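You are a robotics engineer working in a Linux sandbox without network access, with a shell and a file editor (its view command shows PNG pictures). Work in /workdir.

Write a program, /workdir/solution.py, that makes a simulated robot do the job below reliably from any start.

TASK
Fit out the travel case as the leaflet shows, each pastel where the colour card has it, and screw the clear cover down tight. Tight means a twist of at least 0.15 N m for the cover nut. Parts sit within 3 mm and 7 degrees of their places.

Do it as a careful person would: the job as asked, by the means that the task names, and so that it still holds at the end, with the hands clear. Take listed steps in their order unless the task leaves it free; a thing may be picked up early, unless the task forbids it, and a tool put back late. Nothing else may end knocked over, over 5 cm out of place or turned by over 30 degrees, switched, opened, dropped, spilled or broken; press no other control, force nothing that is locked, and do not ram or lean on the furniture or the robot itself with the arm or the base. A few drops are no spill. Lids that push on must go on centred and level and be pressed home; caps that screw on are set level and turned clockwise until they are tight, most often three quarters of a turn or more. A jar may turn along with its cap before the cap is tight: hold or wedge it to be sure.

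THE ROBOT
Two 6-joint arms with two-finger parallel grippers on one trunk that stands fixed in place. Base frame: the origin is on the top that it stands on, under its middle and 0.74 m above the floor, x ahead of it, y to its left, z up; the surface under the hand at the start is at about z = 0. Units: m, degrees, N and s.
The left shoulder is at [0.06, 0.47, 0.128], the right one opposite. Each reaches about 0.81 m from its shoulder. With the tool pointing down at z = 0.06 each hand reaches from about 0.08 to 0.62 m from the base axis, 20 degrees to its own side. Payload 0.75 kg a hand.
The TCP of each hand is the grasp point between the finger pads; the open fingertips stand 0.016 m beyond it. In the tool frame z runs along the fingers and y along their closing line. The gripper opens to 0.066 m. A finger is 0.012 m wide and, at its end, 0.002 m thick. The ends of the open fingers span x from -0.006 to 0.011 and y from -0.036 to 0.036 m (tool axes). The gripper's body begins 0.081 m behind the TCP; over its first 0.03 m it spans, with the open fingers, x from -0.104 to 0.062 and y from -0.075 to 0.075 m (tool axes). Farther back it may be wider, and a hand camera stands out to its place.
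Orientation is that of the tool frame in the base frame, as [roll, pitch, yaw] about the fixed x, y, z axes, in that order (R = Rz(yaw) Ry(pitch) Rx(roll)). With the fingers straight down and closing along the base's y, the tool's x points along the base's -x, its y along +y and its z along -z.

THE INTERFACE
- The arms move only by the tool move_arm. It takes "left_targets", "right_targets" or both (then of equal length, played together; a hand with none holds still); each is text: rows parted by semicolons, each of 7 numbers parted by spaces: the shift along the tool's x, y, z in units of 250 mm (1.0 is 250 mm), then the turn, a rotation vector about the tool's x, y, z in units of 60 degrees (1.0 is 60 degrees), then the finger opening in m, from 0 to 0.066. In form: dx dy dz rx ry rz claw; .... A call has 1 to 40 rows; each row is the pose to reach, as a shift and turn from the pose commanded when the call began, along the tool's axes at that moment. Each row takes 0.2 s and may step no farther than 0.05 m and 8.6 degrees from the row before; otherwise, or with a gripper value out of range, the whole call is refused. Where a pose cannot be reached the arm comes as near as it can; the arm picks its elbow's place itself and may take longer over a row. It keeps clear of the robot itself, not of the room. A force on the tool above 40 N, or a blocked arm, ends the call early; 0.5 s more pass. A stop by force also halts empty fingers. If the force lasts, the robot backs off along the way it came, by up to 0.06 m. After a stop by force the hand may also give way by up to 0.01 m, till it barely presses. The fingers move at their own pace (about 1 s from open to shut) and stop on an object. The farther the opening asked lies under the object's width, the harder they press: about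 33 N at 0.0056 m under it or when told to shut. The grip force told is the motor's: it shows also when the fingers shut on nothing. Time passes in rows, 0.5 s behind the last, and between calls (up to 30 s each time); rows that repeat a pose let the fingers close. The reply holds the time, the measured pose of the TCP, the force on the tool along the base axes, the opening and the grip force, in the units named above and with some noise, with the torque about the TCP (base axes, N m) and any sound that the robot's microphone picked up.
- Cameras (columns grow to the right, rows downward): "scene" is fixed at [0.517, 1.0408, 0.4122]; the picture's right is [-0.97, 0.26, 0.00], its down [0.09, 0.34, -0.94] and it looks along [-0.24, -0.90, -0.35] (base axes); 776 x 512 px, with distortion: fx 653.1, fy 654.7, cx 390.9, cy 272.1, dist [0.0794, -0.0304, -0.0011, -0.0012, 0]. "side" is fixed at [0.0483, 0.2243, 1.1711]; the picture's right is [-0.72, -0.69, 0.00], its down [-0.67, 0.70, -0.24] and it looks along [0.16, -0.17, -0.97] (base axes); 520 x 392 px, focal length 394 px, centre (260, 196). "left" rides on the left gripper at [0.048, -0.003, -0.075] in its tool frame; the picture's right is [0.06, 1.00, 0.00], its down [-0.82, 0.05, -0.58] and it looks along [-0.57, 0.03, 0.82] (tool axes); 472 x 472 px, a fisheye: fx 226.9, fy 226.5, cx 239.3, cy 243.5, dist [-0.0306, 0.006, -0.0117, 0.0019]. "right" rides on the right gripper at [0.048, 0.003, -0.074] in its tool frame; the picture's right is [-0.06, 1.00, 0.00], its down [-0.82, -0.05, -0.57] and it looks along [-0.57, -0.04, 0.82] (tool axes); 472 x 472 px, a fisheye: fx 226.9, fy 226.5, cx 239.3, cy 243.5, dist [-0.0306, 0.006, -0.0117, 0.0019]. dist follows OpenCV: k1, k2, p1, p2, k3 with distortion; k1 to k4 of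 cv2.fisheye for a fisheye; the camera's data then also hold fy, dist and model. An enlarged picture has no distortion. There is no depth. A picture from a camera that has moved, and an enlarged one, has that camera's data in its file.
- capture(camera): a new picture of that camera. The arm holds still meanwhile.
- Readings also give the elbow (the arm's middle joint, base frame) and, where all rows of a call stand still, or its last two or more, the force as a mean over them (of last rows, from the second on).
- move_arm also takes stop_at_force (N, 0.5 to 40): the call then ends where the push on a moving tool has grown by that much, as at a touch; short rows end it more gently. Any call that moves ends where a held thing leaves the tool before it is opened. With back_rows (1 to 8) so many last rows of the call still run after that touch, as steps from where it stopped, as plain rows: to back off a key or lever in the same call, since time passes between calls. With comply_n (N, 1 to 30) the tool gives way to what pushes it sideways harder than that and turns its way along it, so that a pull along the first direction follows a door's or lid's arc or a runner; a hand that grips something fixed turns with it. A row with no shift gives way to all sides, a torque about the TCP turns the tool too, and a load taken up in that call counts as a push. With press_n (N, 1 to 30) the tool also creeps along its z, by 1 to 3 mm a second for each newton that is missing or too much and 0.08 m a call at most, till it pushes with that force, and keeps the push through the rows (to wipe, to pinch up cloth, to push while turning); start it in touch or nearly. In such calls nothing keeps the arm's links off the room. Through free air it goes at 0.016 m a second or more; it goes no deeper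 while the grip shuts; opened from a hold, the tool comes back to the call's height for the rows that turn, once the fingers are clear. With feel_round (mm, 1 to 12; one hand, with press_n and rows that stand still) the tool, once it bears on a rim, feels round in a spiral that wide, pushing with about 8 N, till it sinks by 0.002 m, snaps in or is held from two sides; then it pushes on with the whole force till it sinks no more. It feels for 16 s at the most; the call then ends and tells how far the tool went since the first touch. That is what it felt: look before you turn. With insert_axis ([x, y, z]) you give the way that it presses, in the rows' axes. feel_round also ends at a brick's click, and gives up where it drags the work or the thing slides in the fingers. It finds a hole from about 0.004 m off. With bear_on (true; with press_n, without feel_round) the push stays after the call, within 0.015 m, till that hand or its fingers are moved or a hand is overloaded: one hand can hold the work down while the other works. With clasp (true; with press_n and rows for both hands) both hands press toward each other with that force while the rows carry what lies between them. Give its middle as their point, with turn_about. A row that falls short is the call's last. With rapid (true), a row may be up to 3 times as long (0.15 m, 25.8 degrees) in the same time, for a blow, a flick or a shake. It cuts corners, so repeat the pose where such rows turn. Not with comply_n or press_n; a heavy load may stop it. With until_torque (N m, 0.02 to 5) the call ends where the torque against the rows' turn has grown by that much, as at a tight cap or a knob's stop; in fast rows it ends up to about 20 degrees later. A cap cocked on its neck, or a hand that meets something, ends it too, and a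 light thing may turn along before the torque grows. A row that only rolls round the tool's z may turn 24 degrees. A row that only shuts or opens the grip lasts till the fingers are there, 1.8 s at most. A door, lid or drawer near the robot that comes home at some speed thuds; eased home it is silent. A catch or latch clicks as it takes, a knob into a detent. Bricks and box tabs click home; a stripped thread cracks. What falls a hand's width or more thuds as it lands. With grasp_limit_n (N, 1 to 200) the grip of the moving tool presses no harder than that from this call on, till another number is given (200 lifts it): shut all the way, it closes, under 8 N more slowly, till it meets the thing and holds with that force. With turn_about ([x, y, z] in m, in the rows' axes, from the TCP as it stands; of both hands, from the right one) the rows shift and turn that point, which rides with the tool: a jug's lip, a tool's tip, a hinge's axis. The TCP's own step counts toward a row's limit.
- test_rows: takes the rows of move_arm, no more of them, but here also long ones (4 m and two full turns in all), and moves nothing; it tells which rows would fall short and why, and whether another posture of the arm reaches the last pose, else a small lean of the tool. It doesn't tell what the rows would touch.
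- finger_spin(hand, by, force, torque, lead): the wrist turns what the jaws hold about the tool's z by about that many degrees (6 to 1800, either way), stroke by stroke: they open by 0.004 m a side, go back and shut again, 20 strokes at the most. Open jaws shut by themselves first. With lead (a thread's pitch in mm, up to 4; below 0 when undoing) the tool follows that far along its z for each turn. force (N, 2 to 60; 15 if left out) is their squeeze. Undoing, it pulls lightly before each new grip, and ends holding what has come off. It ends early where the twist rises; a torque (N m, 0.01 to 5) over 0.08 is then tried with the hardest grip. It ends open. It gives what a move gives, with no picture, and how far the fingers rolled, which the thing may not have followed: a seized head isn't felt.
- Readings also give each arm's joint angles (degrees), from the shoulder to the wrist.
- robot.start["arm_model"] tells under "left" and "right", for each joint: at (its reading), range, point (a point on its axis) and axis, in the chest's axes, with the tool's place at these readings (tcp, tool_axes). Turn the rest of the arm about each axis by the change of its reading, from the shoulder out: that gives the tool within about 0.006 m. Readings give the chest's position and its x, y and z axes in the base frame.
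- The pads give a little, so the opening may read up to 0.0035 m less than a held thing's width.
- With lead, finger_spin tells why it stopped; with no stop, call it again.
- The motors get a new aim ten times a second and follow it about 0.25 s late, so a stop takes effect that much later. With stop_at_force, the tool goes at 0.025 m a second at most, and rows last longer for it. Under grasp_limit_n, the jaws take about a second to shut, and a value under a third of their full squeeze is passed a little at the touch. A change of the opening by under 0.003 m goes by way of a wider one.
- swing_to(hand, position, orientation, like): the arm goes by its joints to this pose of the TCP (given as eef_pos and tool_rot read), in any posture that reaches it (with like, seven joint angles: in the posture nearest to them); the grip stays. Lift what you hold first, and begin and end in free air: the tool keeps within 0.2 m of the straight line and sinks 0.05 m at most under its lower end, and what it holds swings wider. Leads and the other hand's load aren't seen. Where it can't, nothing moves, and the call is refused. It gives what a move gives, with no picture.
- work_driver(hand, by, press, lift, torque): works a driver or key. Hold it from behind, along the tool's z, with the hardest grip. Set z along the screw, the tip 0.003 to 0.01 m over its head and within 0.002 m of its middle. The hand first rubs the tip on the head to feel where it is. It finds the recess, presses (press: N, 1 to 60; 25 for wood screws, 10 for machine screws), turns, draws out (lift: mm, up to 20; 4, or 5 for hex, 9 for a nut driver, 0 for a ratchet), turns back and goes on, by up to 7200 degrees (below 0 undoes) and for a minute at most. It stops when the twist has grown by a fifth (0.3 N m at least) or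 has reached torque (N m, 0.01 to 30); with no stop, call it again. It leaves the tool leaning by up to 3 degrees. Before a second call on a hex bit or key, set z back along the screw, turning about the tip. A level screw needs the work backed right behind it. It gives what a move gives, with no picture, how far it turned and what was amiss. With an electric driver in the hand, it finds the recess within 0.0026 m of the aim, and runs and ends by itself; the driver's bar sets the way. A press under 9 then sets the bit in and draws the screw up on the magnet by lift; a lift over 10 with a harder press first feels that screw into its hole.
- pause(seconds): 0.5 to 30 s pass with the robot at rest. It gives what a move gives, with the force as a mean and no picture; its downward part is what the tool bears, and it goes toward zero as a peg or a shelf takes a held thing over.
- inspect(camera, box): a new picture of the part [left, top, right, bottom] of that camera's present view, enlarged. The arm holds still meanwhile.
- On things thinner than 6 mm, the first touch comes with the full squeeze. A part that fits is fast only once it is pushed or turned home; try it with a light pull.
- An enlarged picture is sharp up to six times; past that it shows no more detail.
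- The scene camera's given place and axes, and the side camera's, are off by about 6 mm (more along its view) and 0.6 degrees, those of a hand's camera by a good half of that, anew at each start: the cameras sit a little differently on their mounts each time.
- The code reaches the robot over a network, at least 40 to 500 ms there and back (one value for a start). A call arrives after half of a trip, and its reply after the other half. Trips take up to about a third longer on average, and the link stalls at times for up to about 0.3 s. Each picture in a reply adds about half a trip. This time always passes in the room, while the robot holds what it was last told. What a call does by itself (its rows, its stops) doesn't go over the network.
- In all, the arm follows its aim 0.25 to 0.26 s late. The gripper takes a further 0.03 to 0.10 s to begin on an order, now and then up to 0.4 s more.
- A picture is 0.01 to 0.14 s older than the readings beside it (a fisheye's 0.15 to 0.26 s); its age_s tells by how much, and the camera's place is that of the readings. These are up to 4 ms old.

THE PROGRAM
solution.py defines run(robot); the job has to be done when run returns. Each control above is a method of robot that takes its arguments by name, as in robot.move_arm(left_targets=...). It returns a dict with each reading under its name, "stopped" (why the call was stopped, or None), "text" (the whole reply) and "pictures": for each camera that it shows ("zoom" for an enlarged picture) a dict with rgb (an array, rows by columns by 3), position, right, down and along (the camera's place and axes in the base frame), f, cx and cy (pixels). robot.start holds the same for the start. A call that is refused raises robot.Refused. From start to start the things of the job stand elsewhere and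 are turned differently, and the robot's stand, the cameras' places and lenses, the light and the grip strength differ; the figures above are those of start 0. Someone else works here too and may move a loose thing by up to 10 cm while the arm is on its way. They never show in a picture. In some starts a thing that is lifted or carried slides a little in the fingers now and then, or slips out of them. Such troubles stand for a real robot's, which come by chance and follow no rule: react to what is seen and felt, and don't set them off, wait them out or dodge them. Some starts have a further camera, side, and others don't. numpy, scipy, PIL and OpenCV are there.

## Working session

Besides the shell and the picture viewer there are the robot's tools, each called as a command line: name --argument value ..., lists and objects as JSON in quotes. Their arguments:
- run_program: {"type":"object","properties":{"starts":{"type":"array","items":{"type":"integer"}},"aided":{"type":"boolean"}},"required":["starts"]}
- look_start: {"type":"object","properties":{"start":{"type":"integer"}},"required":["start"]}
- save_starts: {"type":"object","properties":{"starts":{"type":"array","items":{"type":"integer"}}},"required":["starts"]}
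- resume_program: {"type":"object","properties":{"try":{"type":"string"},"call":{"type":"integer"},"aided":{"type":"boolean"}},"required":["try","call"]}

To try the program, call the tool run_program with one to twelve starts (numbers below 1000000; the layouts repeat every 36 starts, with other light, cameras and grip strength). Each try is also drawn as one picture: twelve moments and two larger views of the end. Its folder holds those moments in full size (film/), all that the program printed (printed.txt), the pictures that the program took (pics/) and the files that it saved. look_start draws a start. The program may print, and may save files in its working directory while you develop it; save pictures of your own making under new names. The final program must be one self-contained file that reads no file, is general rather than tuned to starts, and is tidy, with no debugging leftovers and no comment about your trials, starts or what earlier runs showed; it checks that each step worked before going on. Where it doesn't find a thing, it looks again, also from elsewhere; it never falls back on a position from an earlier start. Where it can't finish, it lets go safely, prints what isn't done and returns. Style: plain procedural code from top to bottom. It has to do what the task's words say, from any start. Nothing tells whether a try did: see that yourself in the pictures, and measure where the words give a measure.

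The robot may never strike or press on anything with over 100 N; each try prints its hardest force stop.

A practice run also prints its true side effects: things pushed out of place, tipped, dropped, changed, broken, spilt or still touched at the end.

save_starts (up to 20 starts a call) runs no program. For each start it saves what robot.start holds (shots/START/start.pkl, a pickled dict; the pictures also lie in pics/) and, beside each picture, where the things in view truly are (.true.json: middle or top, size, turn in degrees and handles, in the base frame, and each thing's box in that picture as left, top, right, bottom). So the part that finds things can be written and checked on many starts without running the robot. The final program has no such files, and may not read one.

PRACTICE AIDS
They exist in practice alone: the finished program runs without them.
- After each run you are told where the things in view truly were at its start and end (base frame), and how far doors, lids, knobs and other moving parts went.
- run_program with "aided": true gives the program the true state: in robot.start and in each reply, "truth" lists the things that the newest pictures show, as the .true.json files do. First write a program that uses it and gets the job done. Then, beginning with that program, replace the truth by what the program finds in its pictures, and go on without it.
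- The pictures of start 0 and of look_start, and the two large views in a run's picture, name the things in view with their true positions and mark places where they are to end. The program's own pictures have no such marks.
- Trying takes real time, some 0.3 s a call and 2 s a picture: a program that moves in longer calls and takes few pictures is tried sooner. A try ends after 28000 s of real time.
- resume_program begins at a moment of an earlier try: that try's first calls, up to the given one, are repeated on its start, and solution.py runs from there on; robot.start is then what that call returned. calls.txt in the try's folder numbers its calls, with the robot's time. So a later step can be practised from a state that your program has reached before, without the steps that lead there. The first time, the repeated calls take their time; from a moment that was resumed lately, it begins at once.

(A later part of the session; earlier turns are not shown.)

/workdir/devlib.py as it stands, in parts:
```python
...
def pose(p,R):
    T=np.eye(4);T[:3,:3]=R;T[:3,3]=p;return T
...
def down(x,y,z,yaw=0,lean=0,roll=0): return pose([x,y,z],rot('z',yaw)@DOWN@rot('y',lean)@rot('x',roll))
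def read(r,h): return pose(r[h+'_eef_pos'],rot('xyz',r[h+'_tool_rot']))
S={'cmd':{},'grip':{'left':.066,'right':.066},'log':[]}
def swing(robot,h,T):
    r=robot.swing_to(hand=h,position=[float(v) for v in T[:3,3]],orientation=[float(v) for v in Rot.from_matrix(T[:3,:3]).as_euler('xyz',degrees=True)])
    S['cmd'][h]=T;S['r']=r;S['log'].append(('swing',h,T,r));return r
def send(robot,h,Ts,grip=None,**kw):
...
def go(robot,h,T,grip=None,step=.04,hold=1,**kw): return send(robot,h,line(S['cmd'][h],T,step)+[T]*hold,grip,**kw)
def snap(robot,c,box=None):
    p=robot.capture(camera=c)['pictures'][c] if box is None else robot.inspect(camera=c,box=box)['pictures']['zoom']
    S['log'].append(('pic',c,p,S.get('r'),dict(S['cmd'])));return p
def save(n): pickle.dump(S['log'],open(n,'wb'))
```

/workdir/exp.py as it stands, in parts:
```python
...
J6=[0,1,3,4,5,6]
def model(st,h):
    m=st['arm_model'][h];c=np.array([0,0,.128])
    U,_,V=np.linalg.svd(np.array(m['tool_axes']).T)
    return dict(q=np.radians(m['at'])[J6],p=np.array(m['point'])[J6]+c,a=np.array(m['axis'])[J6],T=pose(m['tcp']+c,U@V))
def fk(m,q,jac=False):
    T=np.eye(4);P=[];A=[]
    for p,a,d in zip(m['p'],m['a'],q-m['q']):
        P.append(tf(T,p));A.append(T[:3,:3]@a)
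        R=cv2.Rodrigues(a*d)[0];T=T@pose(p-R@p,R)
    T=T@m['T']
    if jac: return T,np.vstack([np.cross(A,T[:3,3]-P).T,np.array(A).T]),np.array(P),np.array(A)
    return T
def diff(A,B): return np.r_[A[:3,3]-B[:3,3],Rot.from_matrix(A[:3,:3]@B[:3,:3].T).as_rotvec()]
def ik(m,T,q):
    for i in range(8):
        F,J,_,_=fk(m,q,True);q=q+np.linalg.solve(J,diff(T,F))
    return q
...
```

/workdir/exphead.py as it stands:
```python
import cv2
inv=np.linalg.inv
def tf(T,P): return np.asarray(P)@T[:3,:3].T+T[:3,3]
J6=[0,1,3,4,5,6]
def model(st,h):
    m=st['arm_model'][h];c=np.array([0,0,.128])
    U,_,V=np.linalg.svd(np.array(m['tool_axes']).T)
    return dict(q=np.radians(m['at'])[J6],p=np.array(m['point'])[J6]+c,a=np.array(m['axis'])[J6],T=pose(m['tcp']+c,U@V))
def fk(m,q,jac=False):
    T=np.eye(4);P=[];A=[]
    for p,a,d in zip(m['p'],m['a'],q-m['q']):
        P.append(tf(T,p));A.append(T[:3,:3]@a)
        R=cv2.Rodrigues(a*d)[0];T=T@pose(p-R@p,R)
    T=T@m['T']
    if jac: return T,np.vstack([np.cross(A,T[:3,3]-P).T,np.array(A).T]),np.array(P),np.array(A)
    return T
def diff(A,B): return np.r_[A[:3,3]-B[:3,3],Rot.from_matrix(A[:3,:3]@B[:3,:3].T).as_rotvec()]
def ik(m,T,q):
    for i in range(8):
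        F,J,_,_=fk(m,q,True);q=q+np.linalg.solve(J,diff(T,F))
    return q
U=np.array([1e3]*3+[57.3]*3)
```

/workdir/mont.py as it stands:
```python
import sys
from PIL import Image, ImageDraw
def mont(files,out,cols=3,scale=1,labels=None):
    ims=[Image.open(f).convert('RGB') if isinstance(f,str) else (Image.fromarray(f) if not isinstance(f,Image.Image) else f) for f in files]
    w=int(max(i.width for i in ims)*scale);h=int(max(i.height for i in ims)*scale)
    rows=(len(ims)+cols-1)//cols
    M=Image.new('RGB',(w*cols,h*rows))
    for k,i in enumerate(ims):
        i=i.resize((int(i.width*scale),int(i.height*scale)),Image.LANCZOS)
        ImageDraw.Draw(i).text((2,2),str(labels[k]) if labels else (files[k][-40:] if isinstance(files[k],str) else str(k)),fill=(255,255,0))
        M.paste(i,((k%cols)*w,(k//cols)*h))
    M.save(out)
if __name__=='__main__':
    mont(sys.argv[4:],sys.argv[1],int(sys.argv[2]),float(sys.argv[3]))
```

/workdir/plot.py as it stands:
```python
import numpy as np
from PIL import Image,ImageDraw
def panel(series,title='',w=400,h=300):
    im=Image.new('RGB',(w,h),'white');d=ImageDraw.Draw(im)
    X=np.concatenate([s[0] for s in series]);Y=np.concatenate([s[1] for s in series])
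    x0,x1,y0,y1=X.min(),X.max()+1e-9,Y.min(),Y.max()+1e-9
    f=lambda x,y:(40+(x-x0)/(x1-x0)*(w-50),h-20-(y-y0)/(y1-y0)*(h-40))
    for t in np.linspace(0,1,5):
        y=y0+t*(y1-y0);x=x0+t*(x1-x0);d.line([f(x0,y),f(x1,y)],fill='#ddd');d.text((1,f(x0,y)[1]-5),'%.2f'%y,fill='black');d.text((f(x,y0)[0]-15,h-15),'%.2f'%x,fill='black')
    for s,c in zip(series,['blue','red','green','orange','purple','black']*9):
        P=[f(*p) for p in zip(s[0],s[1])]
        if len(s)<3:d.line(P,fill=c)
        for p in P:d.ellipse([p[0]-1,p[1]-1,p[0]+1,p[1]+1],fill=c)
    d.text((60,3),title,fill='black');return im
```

```bash
cd /workdir; d=$(ls -d runs/* | tail -1); grep -v '^right\|^chest' $d/o.txt
```

```text
um [ -2.5   0.1 -16.    1.6   1.2   0.2   4.2  -5.2  -0.2] [0.08, 0.35, 0.37, 0.0, 0.0, 0.0, 0.9, 1.07, 0.67]
0.1 [ -2.3   1.  -14.9   1.5   1.1   0.2   2.8  -3.4   0. ] [0.14, 0.28, 0.25, 0.02, 0.02, 0.0, 1.15, 1.41, 0.7]
1 [ -2.1   1.6 -13.6   1.4   1.    0.2   1.3  -1.6  -0.2] [0.17, 0.2, 0.41, 0.07, 0.05, 0.0, 1.31, 1.55, 0.56]
10 [-0.5  0.2 -8.5  0.9  0.6  0.2  2.6 -3.   1.6] [0.64, 0.64, 2.08, 0.16, 0.14, 0.0, 0.81, 0.92, 0.64]
10hold [-0.5  0.8 -8.3  0.9  0.6  0.2  2.3 -2.7  1.6] [0.33, 0.4, 0.8, 0.08, 0.06, 0.0, 0.73, 0.47, 0.58]
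desc [ -0.6   0.9 -15.6   0.7   0.4   0.2   1.1  -1.4   1.9] [0.33, 0.37, 5.01, 0.12, 0.09, 0.0, 0.85, 0.81, 0.56]
[[ -0.8  -0.8  -0.6  -0.6  -0.4  -0.3  -0.7  -0.6  -0.3  -0.4  -0.3  -0.3  -0.3  -0.2  -0.7  -0.6  -0.7  -1.4  -1.2  -1.2]
 [  0.9   1.    0.8   0.8   0.7   0.7   0.9   0.9   0.6   0.6   0.7   0.8   0.7   0.3   0.7   0.8   0.9   1.9   1.7   1.5]
 [ -8.3  -9.5  -9.8 -10.  -10.6 -10.8 -12.1 -13.4 -13.6 -15.  -15.7 -15.9 -16.6 -17.9 -19.2 -20.3 -20.5 -23.6 -24.1 -24.3]
 [  0.9   0.9   0.8   0.8   0.7   0.7   0.7   0.7   0.6   0.6   0.5   0.6   0.5   0.5   0.7   0.6   0.6   0.7   0.6   0.6]
 [  0.5   0.6   0.5   0.5   0.4   0.4   0.4   0.4   0.3   0.3   0.3   0.3   0.3   0.3   0.4   0.3   0.3   0.4   0.3   0.3]
 [  0.2   0.2   0.2   0.2   0.2   0.2   0.2   0.2   0.2   0.2   0.2   0.2   0.2   0.2   0.2   0.2   0.2   0.2   0.2   0.2]
 [  1.9   2.8   2.1   1.    1.4   1.3   1.5   1.9   0.    0.5   1.6   1.    1.2  -0.7  -0.7   1.1   0.9   0.8   1.4   0.4]
 [ -2.7  -2.7  -2.5  -1.9  -1.3  -1.5  -1.2  -2.3  -1.4  -1.1  -1.   -1.6  -0.6  -1.1   0.5  -1.2  -1.   -0.6  -1.9  -0.1]
 [  1.6   1.9   1.6   2.4   2.    2.1   1.7   1.    2.1   2.6   2.1   2.5   1.6   2.7   2.    2.5   1.9   1.6   0.3   2.5]]
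[[ -0.4  -1.5  -1.3  -0.6  -1.2  -0.7   0.2   0.    0.5  -0.1  -0.8  -1.6  -0.5  -0.2   0.3]
 [ -0.2   1.1   0.9   0.2   1.    0.3  -0.7  -0.2  -0.7  -0.2   0.5   1.4   0.3   0.1  -0.6]
 [ -8.3 -11.7 -11.4  -9.   -9.8  -8.7  -5.7  -6.   -5.8  -7.6 -10.2 -11.5  -8.4  -7.7  -5.4]
 [  1.    1.2   1.1   0.9   1.1   0.9   0.7   0.8   0.7   0.8   0.9   1.1   0.9   0.8   0.7]
 [  0.6   0.9   0.8   0.6   0.7   0.6   0.4   0.5   0.4   0.5   0.6   0.7   0.6   0.5   0.4]
 [  0.2   0.2   0.2   0.2   0.2   0.2   0.2   0.2   0.2   0.2   0.2   0.2   0.2   0.2   0.2]
 [  2.4   3.8   3.3   2.6   3.6   1.9   2.1   2.5   1.7   2.3   2.4   3.7   3.1   2.2   0.7]
 [ -3.4  -4.6  -3.6  -4.2  -3.7  -2.2  -2.3  -3.6  -2.5  -1.3  -3.2  -3.6  -2.4  -2.1  -1.8]
 [  2.    1.1   0.4   0.8   1.4   1.5   2.2   1.9   1.9   1.6   1.5   2.    2.4   0.4   2.5]]
! [0, 0, 0] {} 142.4 [ 0.5  0.4 -6.8  1.1  0.7 -0.1  3.2 -3.7 -0.5] [0.02, 0.05, -0.04] None ['truth']
! [0, 0, -20] {} 143.6 [  0.5   0.7 -21.2   0.3   0.2   0.    0.9  -0.5   2.4] [0.03, 0.04, -0.06] None ['truth']
! [0, 0, -22] {} 144.5 [  0.2   1.  -23.3   0.4   0.2   0.    0.8  -0.2   1.9] [0.08, 0.01, -0.04] None ['truth']
! [0, 0, -25] {} 145.3 [  0.2   1.  -26.4   0.4   0.2   0.    2.9  -0.8   1.8] [0.03, 0.04, -0.04] None ['truth']
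! [0, 0, -28] {} 146.0 [  0.1   0.1 -29.    0.3   0.2   0.    1.1  -0.2   1.2] [0.05, 0.04, -0.03] None ['truth']
! [0, 0, -31] {} 146.8 [  0.3  -0.1 -31.    0.3   0.1   0.    1.7  -0.6   3. ] [0.03, 0.06, -0.06] None ['truth']
! [0, 0, -34] {} 147.6 [ -0.1   0.  -34.2   0.4   0.2   0.    1.4  -1.1   1.8] [0.06, 0.03, -0.03] None ['truth']
! [0, 0, -37] {} 148.3 [ -0.4   0.7 -37.2   0.3   0.1   0.    1.1  -1.    3.1] [0.0, 0.02, 0.0] None ['truth']
! [0, 0, -40] {} 149.1 [ -0.5   0.6 -40.2   0.3   0.1   0.    2.   -0.5   2.1] [0.01, 0.02, -0.01] None ['truth']
! [0, 0, -43] {} 149.9 [ -0.2   0.5 -43.5   0.4   0.2   0.    0.4  -0.7   1.7] [0.02, 0.06, 0.01] None ['truth']
! [0, 0, -46] {} 150.6 [ -0.6   0.8 -44.    0.4   0.2   0.   -0.8   1.4  13.6] [0.11, 0.1, 0.01] None ['truth']
! [0, 0, -49] {} 151.4 [ -0.6   0.8 -44.    0.2   0.1   0.   -3.6   3.7  24.3] [0.17, 0.16, 0.05] None ['truth']
! [0, 0, -52] {} 152.2 [ -0.6   0.8 -44.1   0.2  -0.   -0.   -5.    7.9  34.5] [0.26, 0.25, -0.01] None ['truth']
! [0, 0, -55] {} 153.1 [ -1.3   0.1 -44.2  -0.   -0.1  -0.1  -0.1   0.2  -0.1] [0.03, 0.05, 0.04] stopped in row 1 (left hand): the force on the tool passed its limit at 49 N (the readings are from after the stop); the commanded pose is now the measured one ['stops so far', 'stopped in row 1 (left hand)', 'truth']
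! [0, 0, -58] {} 153.9 [ -0.5  -0.6 -44.3  -0.2  -0.2  -0.1  -1.5   1.8   6. ] [0.13, 0.1, 0.04] None ['stops so far', 'truth']
! [0, 0, -61] {} 154.6 [ -0.3  -0.6 -44.3  -0.3  -0.3  -0.1  -3.8   3.1  15. ] [0.24, 0.11, 0.03] None ['stops so far', 'truth']
! [0, 0, -20] {} 155.8 [ -4.3   4.2 -14.1   0.8   0.5  -0.1  -0.1   0.2  -1.9] [-0.03, -0.01, 0.05] None ['stops so far', 'truth']
! [0, 0, -60] {'stop_at_force': 5} 160.6 [  0.5  -1.9 -44.3  -0.4  -0.3  -0.1  -0.9   0.4   3.7] [0.03, -0.03, 0.02] stopped in row 20 (left hand): the force on the tool changed by as much as was asked; the commanded pose now lies on the row's line, as far along as the tool got ['stops so far', 'stopped in row 20 (left hand)', 'truth']
! [0, 0, -60] {} 161.8 [  0.5  -1.9 -44.2  -0.4  -0.3  -0.1  -1.1  -0.2   2.7] [0.09, 0.0, 0.02] None ['stops so far', 'truth']
! [0, 0, -30] {} 162.9 [ -3.2   2.8 -16.    0.3   0.2  -0.1  -1.    1.1  -4.4] [-0.04, -0.07, -0.02] None ['stops so far', 'truth']
! [0, 0, -45] {} 164.1 [  1.2  -3.  -23.1  -1.   -0.8  -0.1   0.7  -0.9   2.3] [0.0, 0.05, 0.02] None ['stops so far', 'truth']
! [0, 0, -45] {'press_n': 3} 167.7 [  1.9  -3.6 -42.2  -0.8  -0.6  -0.1   0.6  -1.    2.3] [0.02, 0.03, 0.04] None ['stops so far', 'truth']
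t: 167.7
left_eef_pos: [0.2319, 0.2314, 0.0178]
left_tool_rot: [179.4, 0.8, 89.9]
left_force: [0.6, -1.0, 2.3]
left_mean force: [0.18, -0.95, 2.11]
left_torque: [0.02, 0.03, 0.04]
left_grip_width: 0.0
left_grasp_force: 0.0
left_joint angles: [54.3, 2.7, 0.0, 131.0, -0.1, 45.2, -35.8]
left_elbow: [0.103, 0.4101, 0.425]
left joints allow a turn about the tool's z of: [140.0, -210.0]
stops so far: 1, the hardest at 49 N
! [0, 0, -45] {} 168.8 [  1.8  -3.3 -42.4  -0.8  -0.6  -0.1   0.1  -0.7   3. ] [0.05, 0.07, 0.05] None ['stops so far', 'truth']
! [0, 0, -15] {} 170.0 [ -2.8   3.6 -19.    0.4   0.3  -0.1  -0.6   0.3  -3.5] [0.0, -0.05, 0.04] None ['stops so far', 'truth']
! [0, 0, -35] {} 171.2 [  0.6  -1.1 -32.1  -0.9  -0.7  -0.1   0.   -0.8   2.1] [0.04, 0.03, 0.05] None ['stops so far', 'truth']
! [0, 0, -35] {'press_n': 8, 'feel_round': 3} 188.9 [  1.3  -1.5 -44.3  -0.7  -0.3   0.   -5.2   5.1  12.8] [0.08, 0.08, 0.15] None ['the left tool went since the first touch', 'stops so far', 'truth']
rasp_force: 0.0
left joints allow a turn about the tool's z of: [140.0, -210.0]
the left tool went since the first touch: [0.0003, 0.0001, 0.0]
stops so far: 1, the hardest at 49 N
! [0, 0, -35] {} 190.1 [  1.4  -1.5 -44.3  -0.7  -0.3   0.   -5.    5.7  13.7] [0.1, 0.03, 0.2] None ['stops so far', 'truth']
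! [0, 0, -5] {} 191.3 [  0.2   1.2 -24.7   0.4   0.3  -0.1   0.2   0.6  -3.9] [-0.07, 0.01, -0.05] None ['stops so far', 'truth']
```

```bash
cd /workdir
python3 - <<'E'
import pickle,glob,numpy as np
from plot import *;from mont import mont
o={k:np.array(v) for k,v in pickle.load(open(sorted(glob.glob('runs/*/out.pkl'))[-1],'rb')).items()}
s=o['sweep'];n=np.arange(len(s)-1);mont([panel([(n,np.diff(s[:,3,j]))],'d cart %d'%j,500,200) for j in range(6)]+[panel([(n,np.diff(s[:,1,j]))],'dq %d'%j,500,200) for j in range(6)],'v/a.png',3)
E
```

```text
(no output)
```

View /workdir/v/a.png

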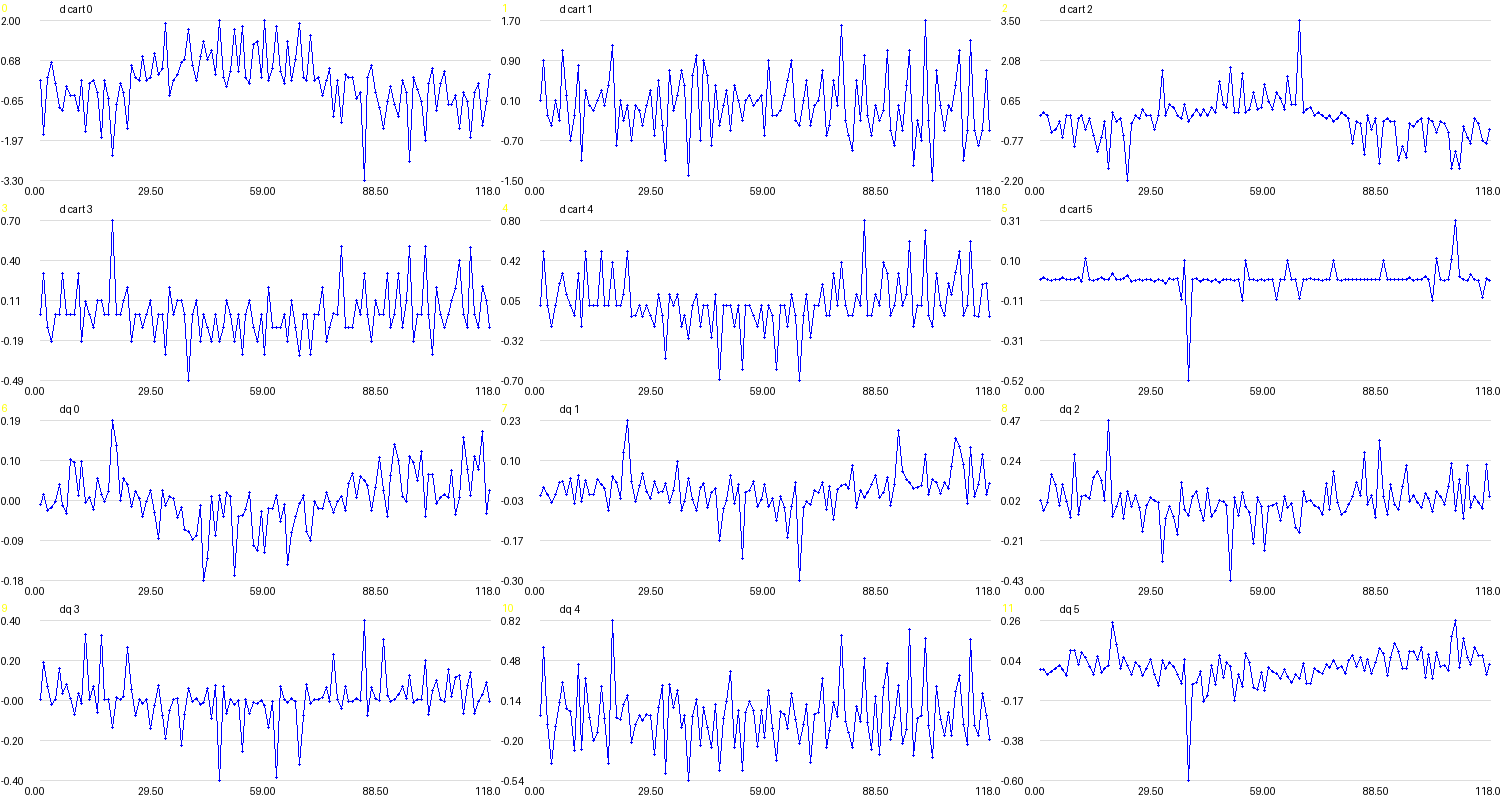

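```bash
cd /workdir; cp exphead.py exp.py; cat >> exp.py <<'E'
np.set_printoptions(precision=1,suppress=True,linewidth=200)
def run(robot):
    out={};f=open('o.txt','w')
    h='left';m=model(robot.start,h)
    T0=down(.385,.1,.12,-90);r=swing(robot,h,T0)
    A=dict(q=np.radians(r[h+'_joint angles'])[J6],slack=np.zeros(6));A['u']=ik(m,T0,A['q'])
    D=np.radians([.28,.6,.17,.1,.05,.27])
    def upd(r):
        A['T']=read(r,h);q=ik(m,A['T'],np.radians(r[h+'_joint angles'])[J6]);u=ik(m,S['cmd'][h],q)
        A['slack']=np.clip(A['slack']+(u-A['u'])-.8*(q-A['q']),-D,D);A['q']=q;A['u']=u
    def step(G,mode):
        e=diff(G,A['T']);J=fk(m,A['q'],True)[1]
        e[3:]=np.sign(e[3:])*np.maximum(abs(e[3:])-np.radians([.3,.3,.1]),0)
        dq=np.linalg.solve(J,e)
        k={0:0,1:np.array([.8,0,0,0,0,.8]),2:.8,3:.5}[mode]
        du=.8*dq+k*(D*np.sign(dq)-A['slack'])*np.minimum(1,abs(dq)/np.radians([.06,.15,.15,.15,.15,.15]))
        upd(send(robot,h,[fk(m,A['u']+du)]))
    for mode in range(4):
      rng=np.random.default_rng(0);H=[];Dn=[]
      for i in range(6):
        G=down(rng.uniform(.33,.42),rng.uniform(.06,.25),.10,rng.choice([-90,0]))
        up=lambda z:pose(G[:3,3]+[0,0,z],G[:3,:3])
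        upd(go(robot,h,up(.05)));upd(go(robot,h,up(.015),step=.015))
        E=[]
        for k in range(8): step(G,mode);E.append(diff(A['T'],G)*U)
        H.append(E);E=[]
        for k in range(10): step(up(-.0015*(k+1)),mode);E.append(diff(A['T'],up(-.0015*(k+1)))*U)
        Dn.append(E)
      for X in (np.array(H),np.array(Dn)):
        print(mode,'lat',np.sqrt((X[...,:2]**2).sum(2).mean(0)).round(2).tolist(),'max',np.hypot(X[:,3:,0],X[:,3:,1]).max().round(2),'z',np.sqrt((X[...,2]**2).mean(0)),'rot',np.sqrt((X[:,3:,3:]**2).mean((0,1))).round(2).tolist(),file=f)
    f.close()
E
cat devlib.py exp.py > solution.py
```

```text
(no output)
```

run_program --starts '[3]' --aided true

```text
start 3: the program ran to its end; ended at 575 s after 481 calls; force stops 0; side effects: none; picture: runs/009_start3/film.png
truly, at the start (base frame, m): case divider middle [0.196, 0.1, 0.015], turned 0.0 degrees; case divider middle [0.23, 0.1, 0.015], turned 0.0 degrees; case divider middle [0.264, 0.1, 0.015], turned 0.0 degrees; yellow half stick middle [0.075, 0.166, 0.008], turned 163.0 degrees; orange half stick middle [0.453, -0.349, 0.008], turned -164.0 degrees; red half stick middle [0.51, -0.299, 0.008], turned -4.0 degrees; pink half stick middle [0.124, 0.022, 0.008], turned 42.0 degrees; purple half stick middle [0.375, -0.293, 0.012], turned -42.0 degrees; blue half stick middle [0.505, -0.18, 0.008], turned 88.0 degrees; teal half stick middle [0.468, -0.092, 0.008], turned -31.0 degrees; green half stick middle [0.403, -0.41, 0.008], turned 121.0 degrees; brown half stick middle [0.302, -0.139, 0.012], turned -68.0 degrees; white half stick middle [0.091, -0.111, 0.008], turned -177.0 degrees; grey half stick middle [0.182, -0.249, 0.008], turned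 -58.0 degrees; black half stick middle [0.407, -0.192, 0.012], turned -152.0 degrees; clear case cover middle [0.299, 0.473, 0.011], turned 177.0 degrees
truly, at the end (base frame, m): case divider middle [0.196, 0.1, 0.015], turned 0.0 degrees; case divider middle [0.23, 0.1, 0.015], turned 0.0 degrees; case divider middle [0.264, 0.1, 0.015], turned 0.0 degrees; yellow half stick middle [0.075, 0.166, 0.008], turned 163.0 degrees; orange half stick middle [0.453, -0.349, 0.008], turned -164.0 degrees; red half stick middle [0.51, -0.299, 0.008], turned -4.0 degrees; pink half stick middle [0.124, 0.022, 0.008], turned 42.0 degrees; purple half stick middle [0.375, -0.293, 0.012], turned -42.0 degrees; blue half stick middle [0.505, -0.18, 0.008], turned 88.0 degrees; teal half stick middle [0.468, -0.092, 0.008], turned -31.0 degrees; green half stick middle [0.403, -0.41, 0.008], turned 121.0 degrees; brown half stick middle [0.302, -0.139, 0.012], turned -68.0 degrees; white half stick middle [0.091, -0.111, 0.008], turned -177.0 degrees; grey half stick middle [0.182, -0.249, 0.008], turned -58.0 degrees; black half stick middle [0.407, -0.192, 0.012], turned -152.0 degrees; clear case cover middle [0.299, 0.473, 0.011], turned 177.0 degrees
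```

```bash
cd /workdir; d=$(ls -d runs/* | tail -1); cat $d/o.txt
```

```text
0 lat [0.95, 1.04, 1.21, 1.5, 1.32, 1.3, 1.19, 1.25] max 2.82 z [2.7 2.  2.7 2.4 2.2 1.7 1.6 2.7] rot [0.47, 0.41, 0.19]
0 lat [1.38, 2.32, 1.04, 0.73, 1.74, 0.85, 1.01, 1.18, 0.86, 1.1] max 3.96 z [2.5 2.1 1.4 2.1 2.6 2.1 2.7 2.3 1.  1.1] rot [0.35, 0.34, 0.17]
1 lat [1.46, 1.0, 1.07, 1.26, 0.79, 1.19, 0.93, 0.94] max 2.45 z [2.9 2.3 2.3 2.1 1.4 1.2 1.  1.1] rot [0.4, 0.44, 0.13]
1 lat [1.56, 1.18, 1.25, 0.76, 0.45, 0.52, 1.18, 0.53, 0.69, 0.5] max 1.82 z [0.9 1.1 1.8 0.8 1.2 2.3 2.9 1.3 1.2 1.7] rot [0.27, 0.3, 0.12]
2 lat [0.89, 0.54, 1.14, 1.14, 1.11, 1.16, 0.81, 0.68] max 2.47 z [1.8 1.2 1.5 1.3 1.8 1.8 0.7 0.7] rot [0.33, 0.33, 0.17]
2 lat [0.79, 0.59, 1.04, 0.63, 0.56, 0.63, 0.72, 0.91, 1.04, 1.19] max 2.62 z [1.5 1.6 0.9 1.6 1.6 1.3 1.4 0.6 2.2 0.8] rot [0.24, 0.25, 0.15]
3 lat [0.9, 1.59, 1.55, 1.48, 1.39, 1.05, 0.91, 1.24] max 2.38 z [3.  2.3 2.  2.2 1.  1.2 1.1 1. ] rot [0.38, 0.4, 0.17]
3 lat [1.29, 1.21, 0.63, 0.76, 1.45, 1.4, 0.78, 1.24, 1.32, 1.22] max 2.61 z [2.1 2.3 1.7 1.6 1.6 0.8 1.3 1.8 1.2 1. ] rot [0.21, 0.21, 0.04]
```

```bash
cd /workdir; cp exphead.py exp.py; cat >> exp.py <<'E'
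def run(robot):
    out={}
    h='left';m=model(robot.start,h)
    T0=down(.385,.12,.08,-90);r=swing(robot,h,T0)
    q0=ik(m,T0,np.radians(r[h+'_joint angles'])[J6])
    rad=np.array([.325,-.35,0]);rad/=np.linalg.norm(rad);tan=np.cross([0,0,1],rad);Z=np.array([0,0,1.]);M=np.array([rad,tan,Z])
    def do(name,T,n=1):
        r=send(robot,h,[T]*n)
        q=ik(m,read(r,h),q0);e=diff(read(r,h),T0)*U;c=diff(T,T0)*U
        out.setdefault(name,[]).append((np.degrees(ik(m,T,q0)-q0),np.degrees(q-q0),np.r_[M@c[:3],M@c[3:]],np.r_[M@e[:3],M@e[3:]],np.r_[M@r[h+'_force'],M@r[h+'_torque']]))
    tri=np.r_[np.arange(0,25),np.arange(25,0,-1)]
    for a in tri: do('q5',fk(m,q0+np.radians([0,0,0,0,a*.06,0])))
    for a in tri: do('q4',fk(m,q0+np.radians([0,0,0,a*.06,0,0])))
    for a in tri: do('rad',pose(T0[:3,3]+rad*a*.0003,T0[:3,:3]))
    for a in tri: do('tan',pose(T0[:3,3]+tan*a*.0004,T0[:3,:3]))
    for a in range(50): do('z',pose(T0[:3,3]-Z*a*.0005,T0[:3,:3]))
    pickle.dump(out,open('out.pkl','wb'))
E
cat devlib.py exp.py > solution.py
```

```text
(no output)
```

run_program --starts '[3]' --aided true

```text
start 3: the program ran to its end; ended at 272 s after 251 calls; force stops 0; side effects: none; picture: runs/010_start3/film.png
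truly, at the start (base frame, m): case divider middle [0.196, 0.1, 0.015], turned 0.0 degrees; case divider middle [0.23, 0.1, 0.015], turned 0.0 degrees; case divider middle [0.264, 0.1, 0.015], turned 0.0 degrees; yellow half stick middle [0.075, 0.166, 0.008], turned 163.0 degrees; orange half stick middle [0.453, -0.349, 0.008], turned -164.0 degrees; red half stick middle [0.51, -0.299, 0.008], turned -4.0 degrees; pink half stick middle [0.124, 0.022, 0.008], turned 42.0 degrees; purple half stick middle [0.375, -0.293, 0.012], turned -42.0 degrees; blue half stick middle [0.505, -0.18, 0.008], turned 88.0 degrees; teal half stick middle [0.468, -0.092, 0.008], turned -31.0 degrees; green half stick middle [0.403, -0.41, 0.008], turned 121.0 degrees; brown half stick middle [0.302, -0.139, 0.012], turned -68.0 degrees; white half stick middle [0.091, -0.111, 0.008], turned -177.0 degrees; grey half stick middle [0.182, -0.249, 0.008], turned -58.0 degrees; black half stick middle [0.407, -0.192, 0.012], turned -152.0 degrees; clear case cover middle [0.299, 0.473, 0.011], turned 177.0 degrees
truly, at the end (base frame, m): case divider middle [0.196, 0.1, 0.015], turned 0.0 degrees; case divider middle [0.23, 0.1, 0.015], turned 0.0 degrees; case divider middle [0.264, 0.1, 0.015], turned 0.0 degrees; yellow half stick middle [0.075, 0.166, 0.008], turned 163.0 degrees; orange half stick middle [0.453, -0.349, 0.008], turned -164.0 degrees; red half stick middle [0.51, -0.299, 0.008], turned -4.0 degrees; pink half stick middle [0.124, 0.022, 0.008], turned 42.0 degrees; purple half stick middle [0.375, -0.293, 0.012], turned -42.0 degrees; blue half stick middle [0.505, -0.18, 0.008], turned 88.0 degrees; teal half stick middle [0.468, -0.092, 0.008], turned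 -31.0 degrees; green half stick middle [0.403, -0.41, 0.008], turned 121.0 degrees; brown half stick middle [0.302, -0.139, 0.012], turned -68.0 degrees; white half stick middle [0.091, -0.111, 0.008], turned -177.0 degrees; grey half stick middle [0.182, -0.249, 0.008], turned -58.0 degrees; black half stick middle [0.407, -0.192, 0.012], turned -152.0 degrees; clear case cover middle [0.299, 0.473, 0.011], turned 177.0 degrees
```

```bash
cd /workdir; python3 - <<'E'
import pickle,glob,numpy as np
from plot import *;from mont import mont
o={k:np.array(v) for k,v in pickle.load(open(sorted(glob.glob('runs/*/out.pkl'))[-1],'rb')).items()}
P=[]
for k,s in o.items():
    n=np.arange(len(s))
    P+=[panel([(n,s[:,3,j]-s[0,3,j]) for j in range(3)],k+' pos rad(b) tan(r) z(g)',520,230),panel([(n,s[:,1,j]-s[0,1,j]) for j in range(6)],'q: b r g o p k',520,230),panel([(n,s[:,4,j]) for j in range(3)],'force',520,230)]
mont(P,'v/a.png',3)
E
```

```text
(no output)
```

View /workdir/v/a.png

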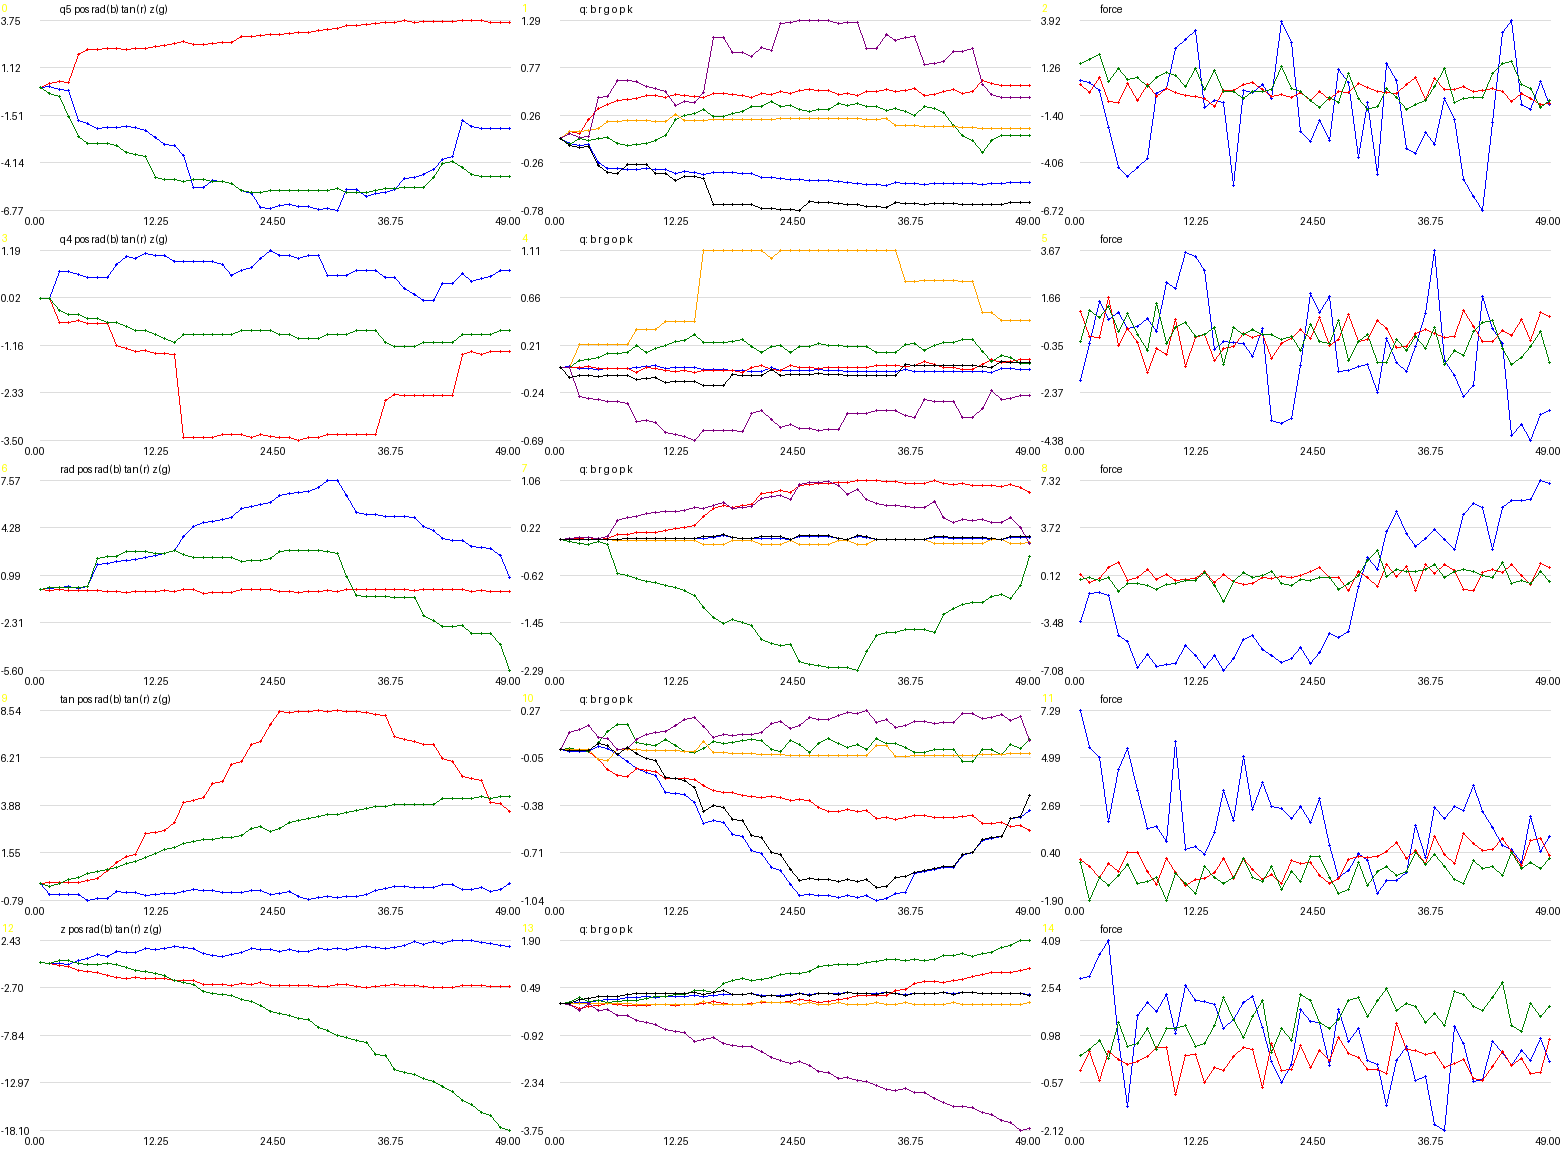

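```bash
cd /workdir
cp exphead.py exp.py; cat >> exp.py <<'E'
def run(robot):
  S['log'].append(('start',robot.start))
  try:
    d=[t for t in robot.start['truth'] if 'divider' in t['name']]
    cx,cy=np.mean([t['centre'] for t in d],0)[:2]+[.155,0]
    swing(robot,'right',down(.36,-.45,.23))
    swing(robot,'left',down(.36,.45,.23))
    for h,s in (('left',1),('right',-1)):
        for x,y,z,yaw in ((.36,.45,.23,0),(.50,.40,.25,0),(.45,.15,.25,0),(.30,.2,.23,0),(.26,.06,.2,-60),(.12,.17,.23,-70)):
            go(robot,h,down(x,y*s,z,yaw*s),hold=3);snap(robot,h)
        for dx,dy,z,yaw,lean in ((-.08,.06,.15,0,0),(0,.08,.12,-90,-12),(.0,.13,.10,-170,0),(.03,.18,.16,-90,10),(-.05,.05,.10,-45,-15),(-.02,.1,.11,60,0)):
            p=np.array([cx+dx,cy+dy*s]);v=p-[.06,.47*s];n=np.linalg.norm(v);p=p-v/n*max(0,n-np.sqrt(.575**2-(z+.07)**2)+.2*np.sin(np.radians(lean)))
            go(robot,h,down(*p,z,yaw*s,lean),hold=3);snap(robot,h)
        go(robot,h,down(.33,.45*s,.2),hold=2)
        go(robot,h,down(.33,.45*s,.12),hold=2)
        for g in (.066,.033,0):
            go(robot,h,S['cmd'][h],grip=g,hold=5);snap(robot,h)
        p=robot.start['pictures']['scene']
        if p['position'][1]*s>0:
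          for dyaw in (0,90):
            P=np.array([.33,.5*s,.3]);v=P-p['position'];go(robot,h,down(*P,np.degrees(np.arctan2(v[1],v[0]))+dyaw*s),grip=.02,hold=4)
            for rad,up in((.045,.005),(.22,.1)):
              v=P+[0,0,up]-p['position'];z=v@p['along'];u=v@p['right']/z*p['f']+p['cx'];w=v@p['down']/z*p['f']+p['cy'];k=rad/z*p['f']
              try: snap(robot,'scene',[max(0,int(u-k)),max(0,int(w-k*.66)),min(775,int(u+k)),int(w+k*.66)])
              except robot.Refused as e: print(e)
        go(robot,h,down(.33,.5*s,.22),hold=2)
  finally: save('log.pkl')
E
cat devlib.py exp.py > solution.py; python3 mont.py v/a.png 9 0.45 shots/{0..35}/pics/000_right.png shots/{18..35}/pics/000_left.png
```

```text
(no output)
```

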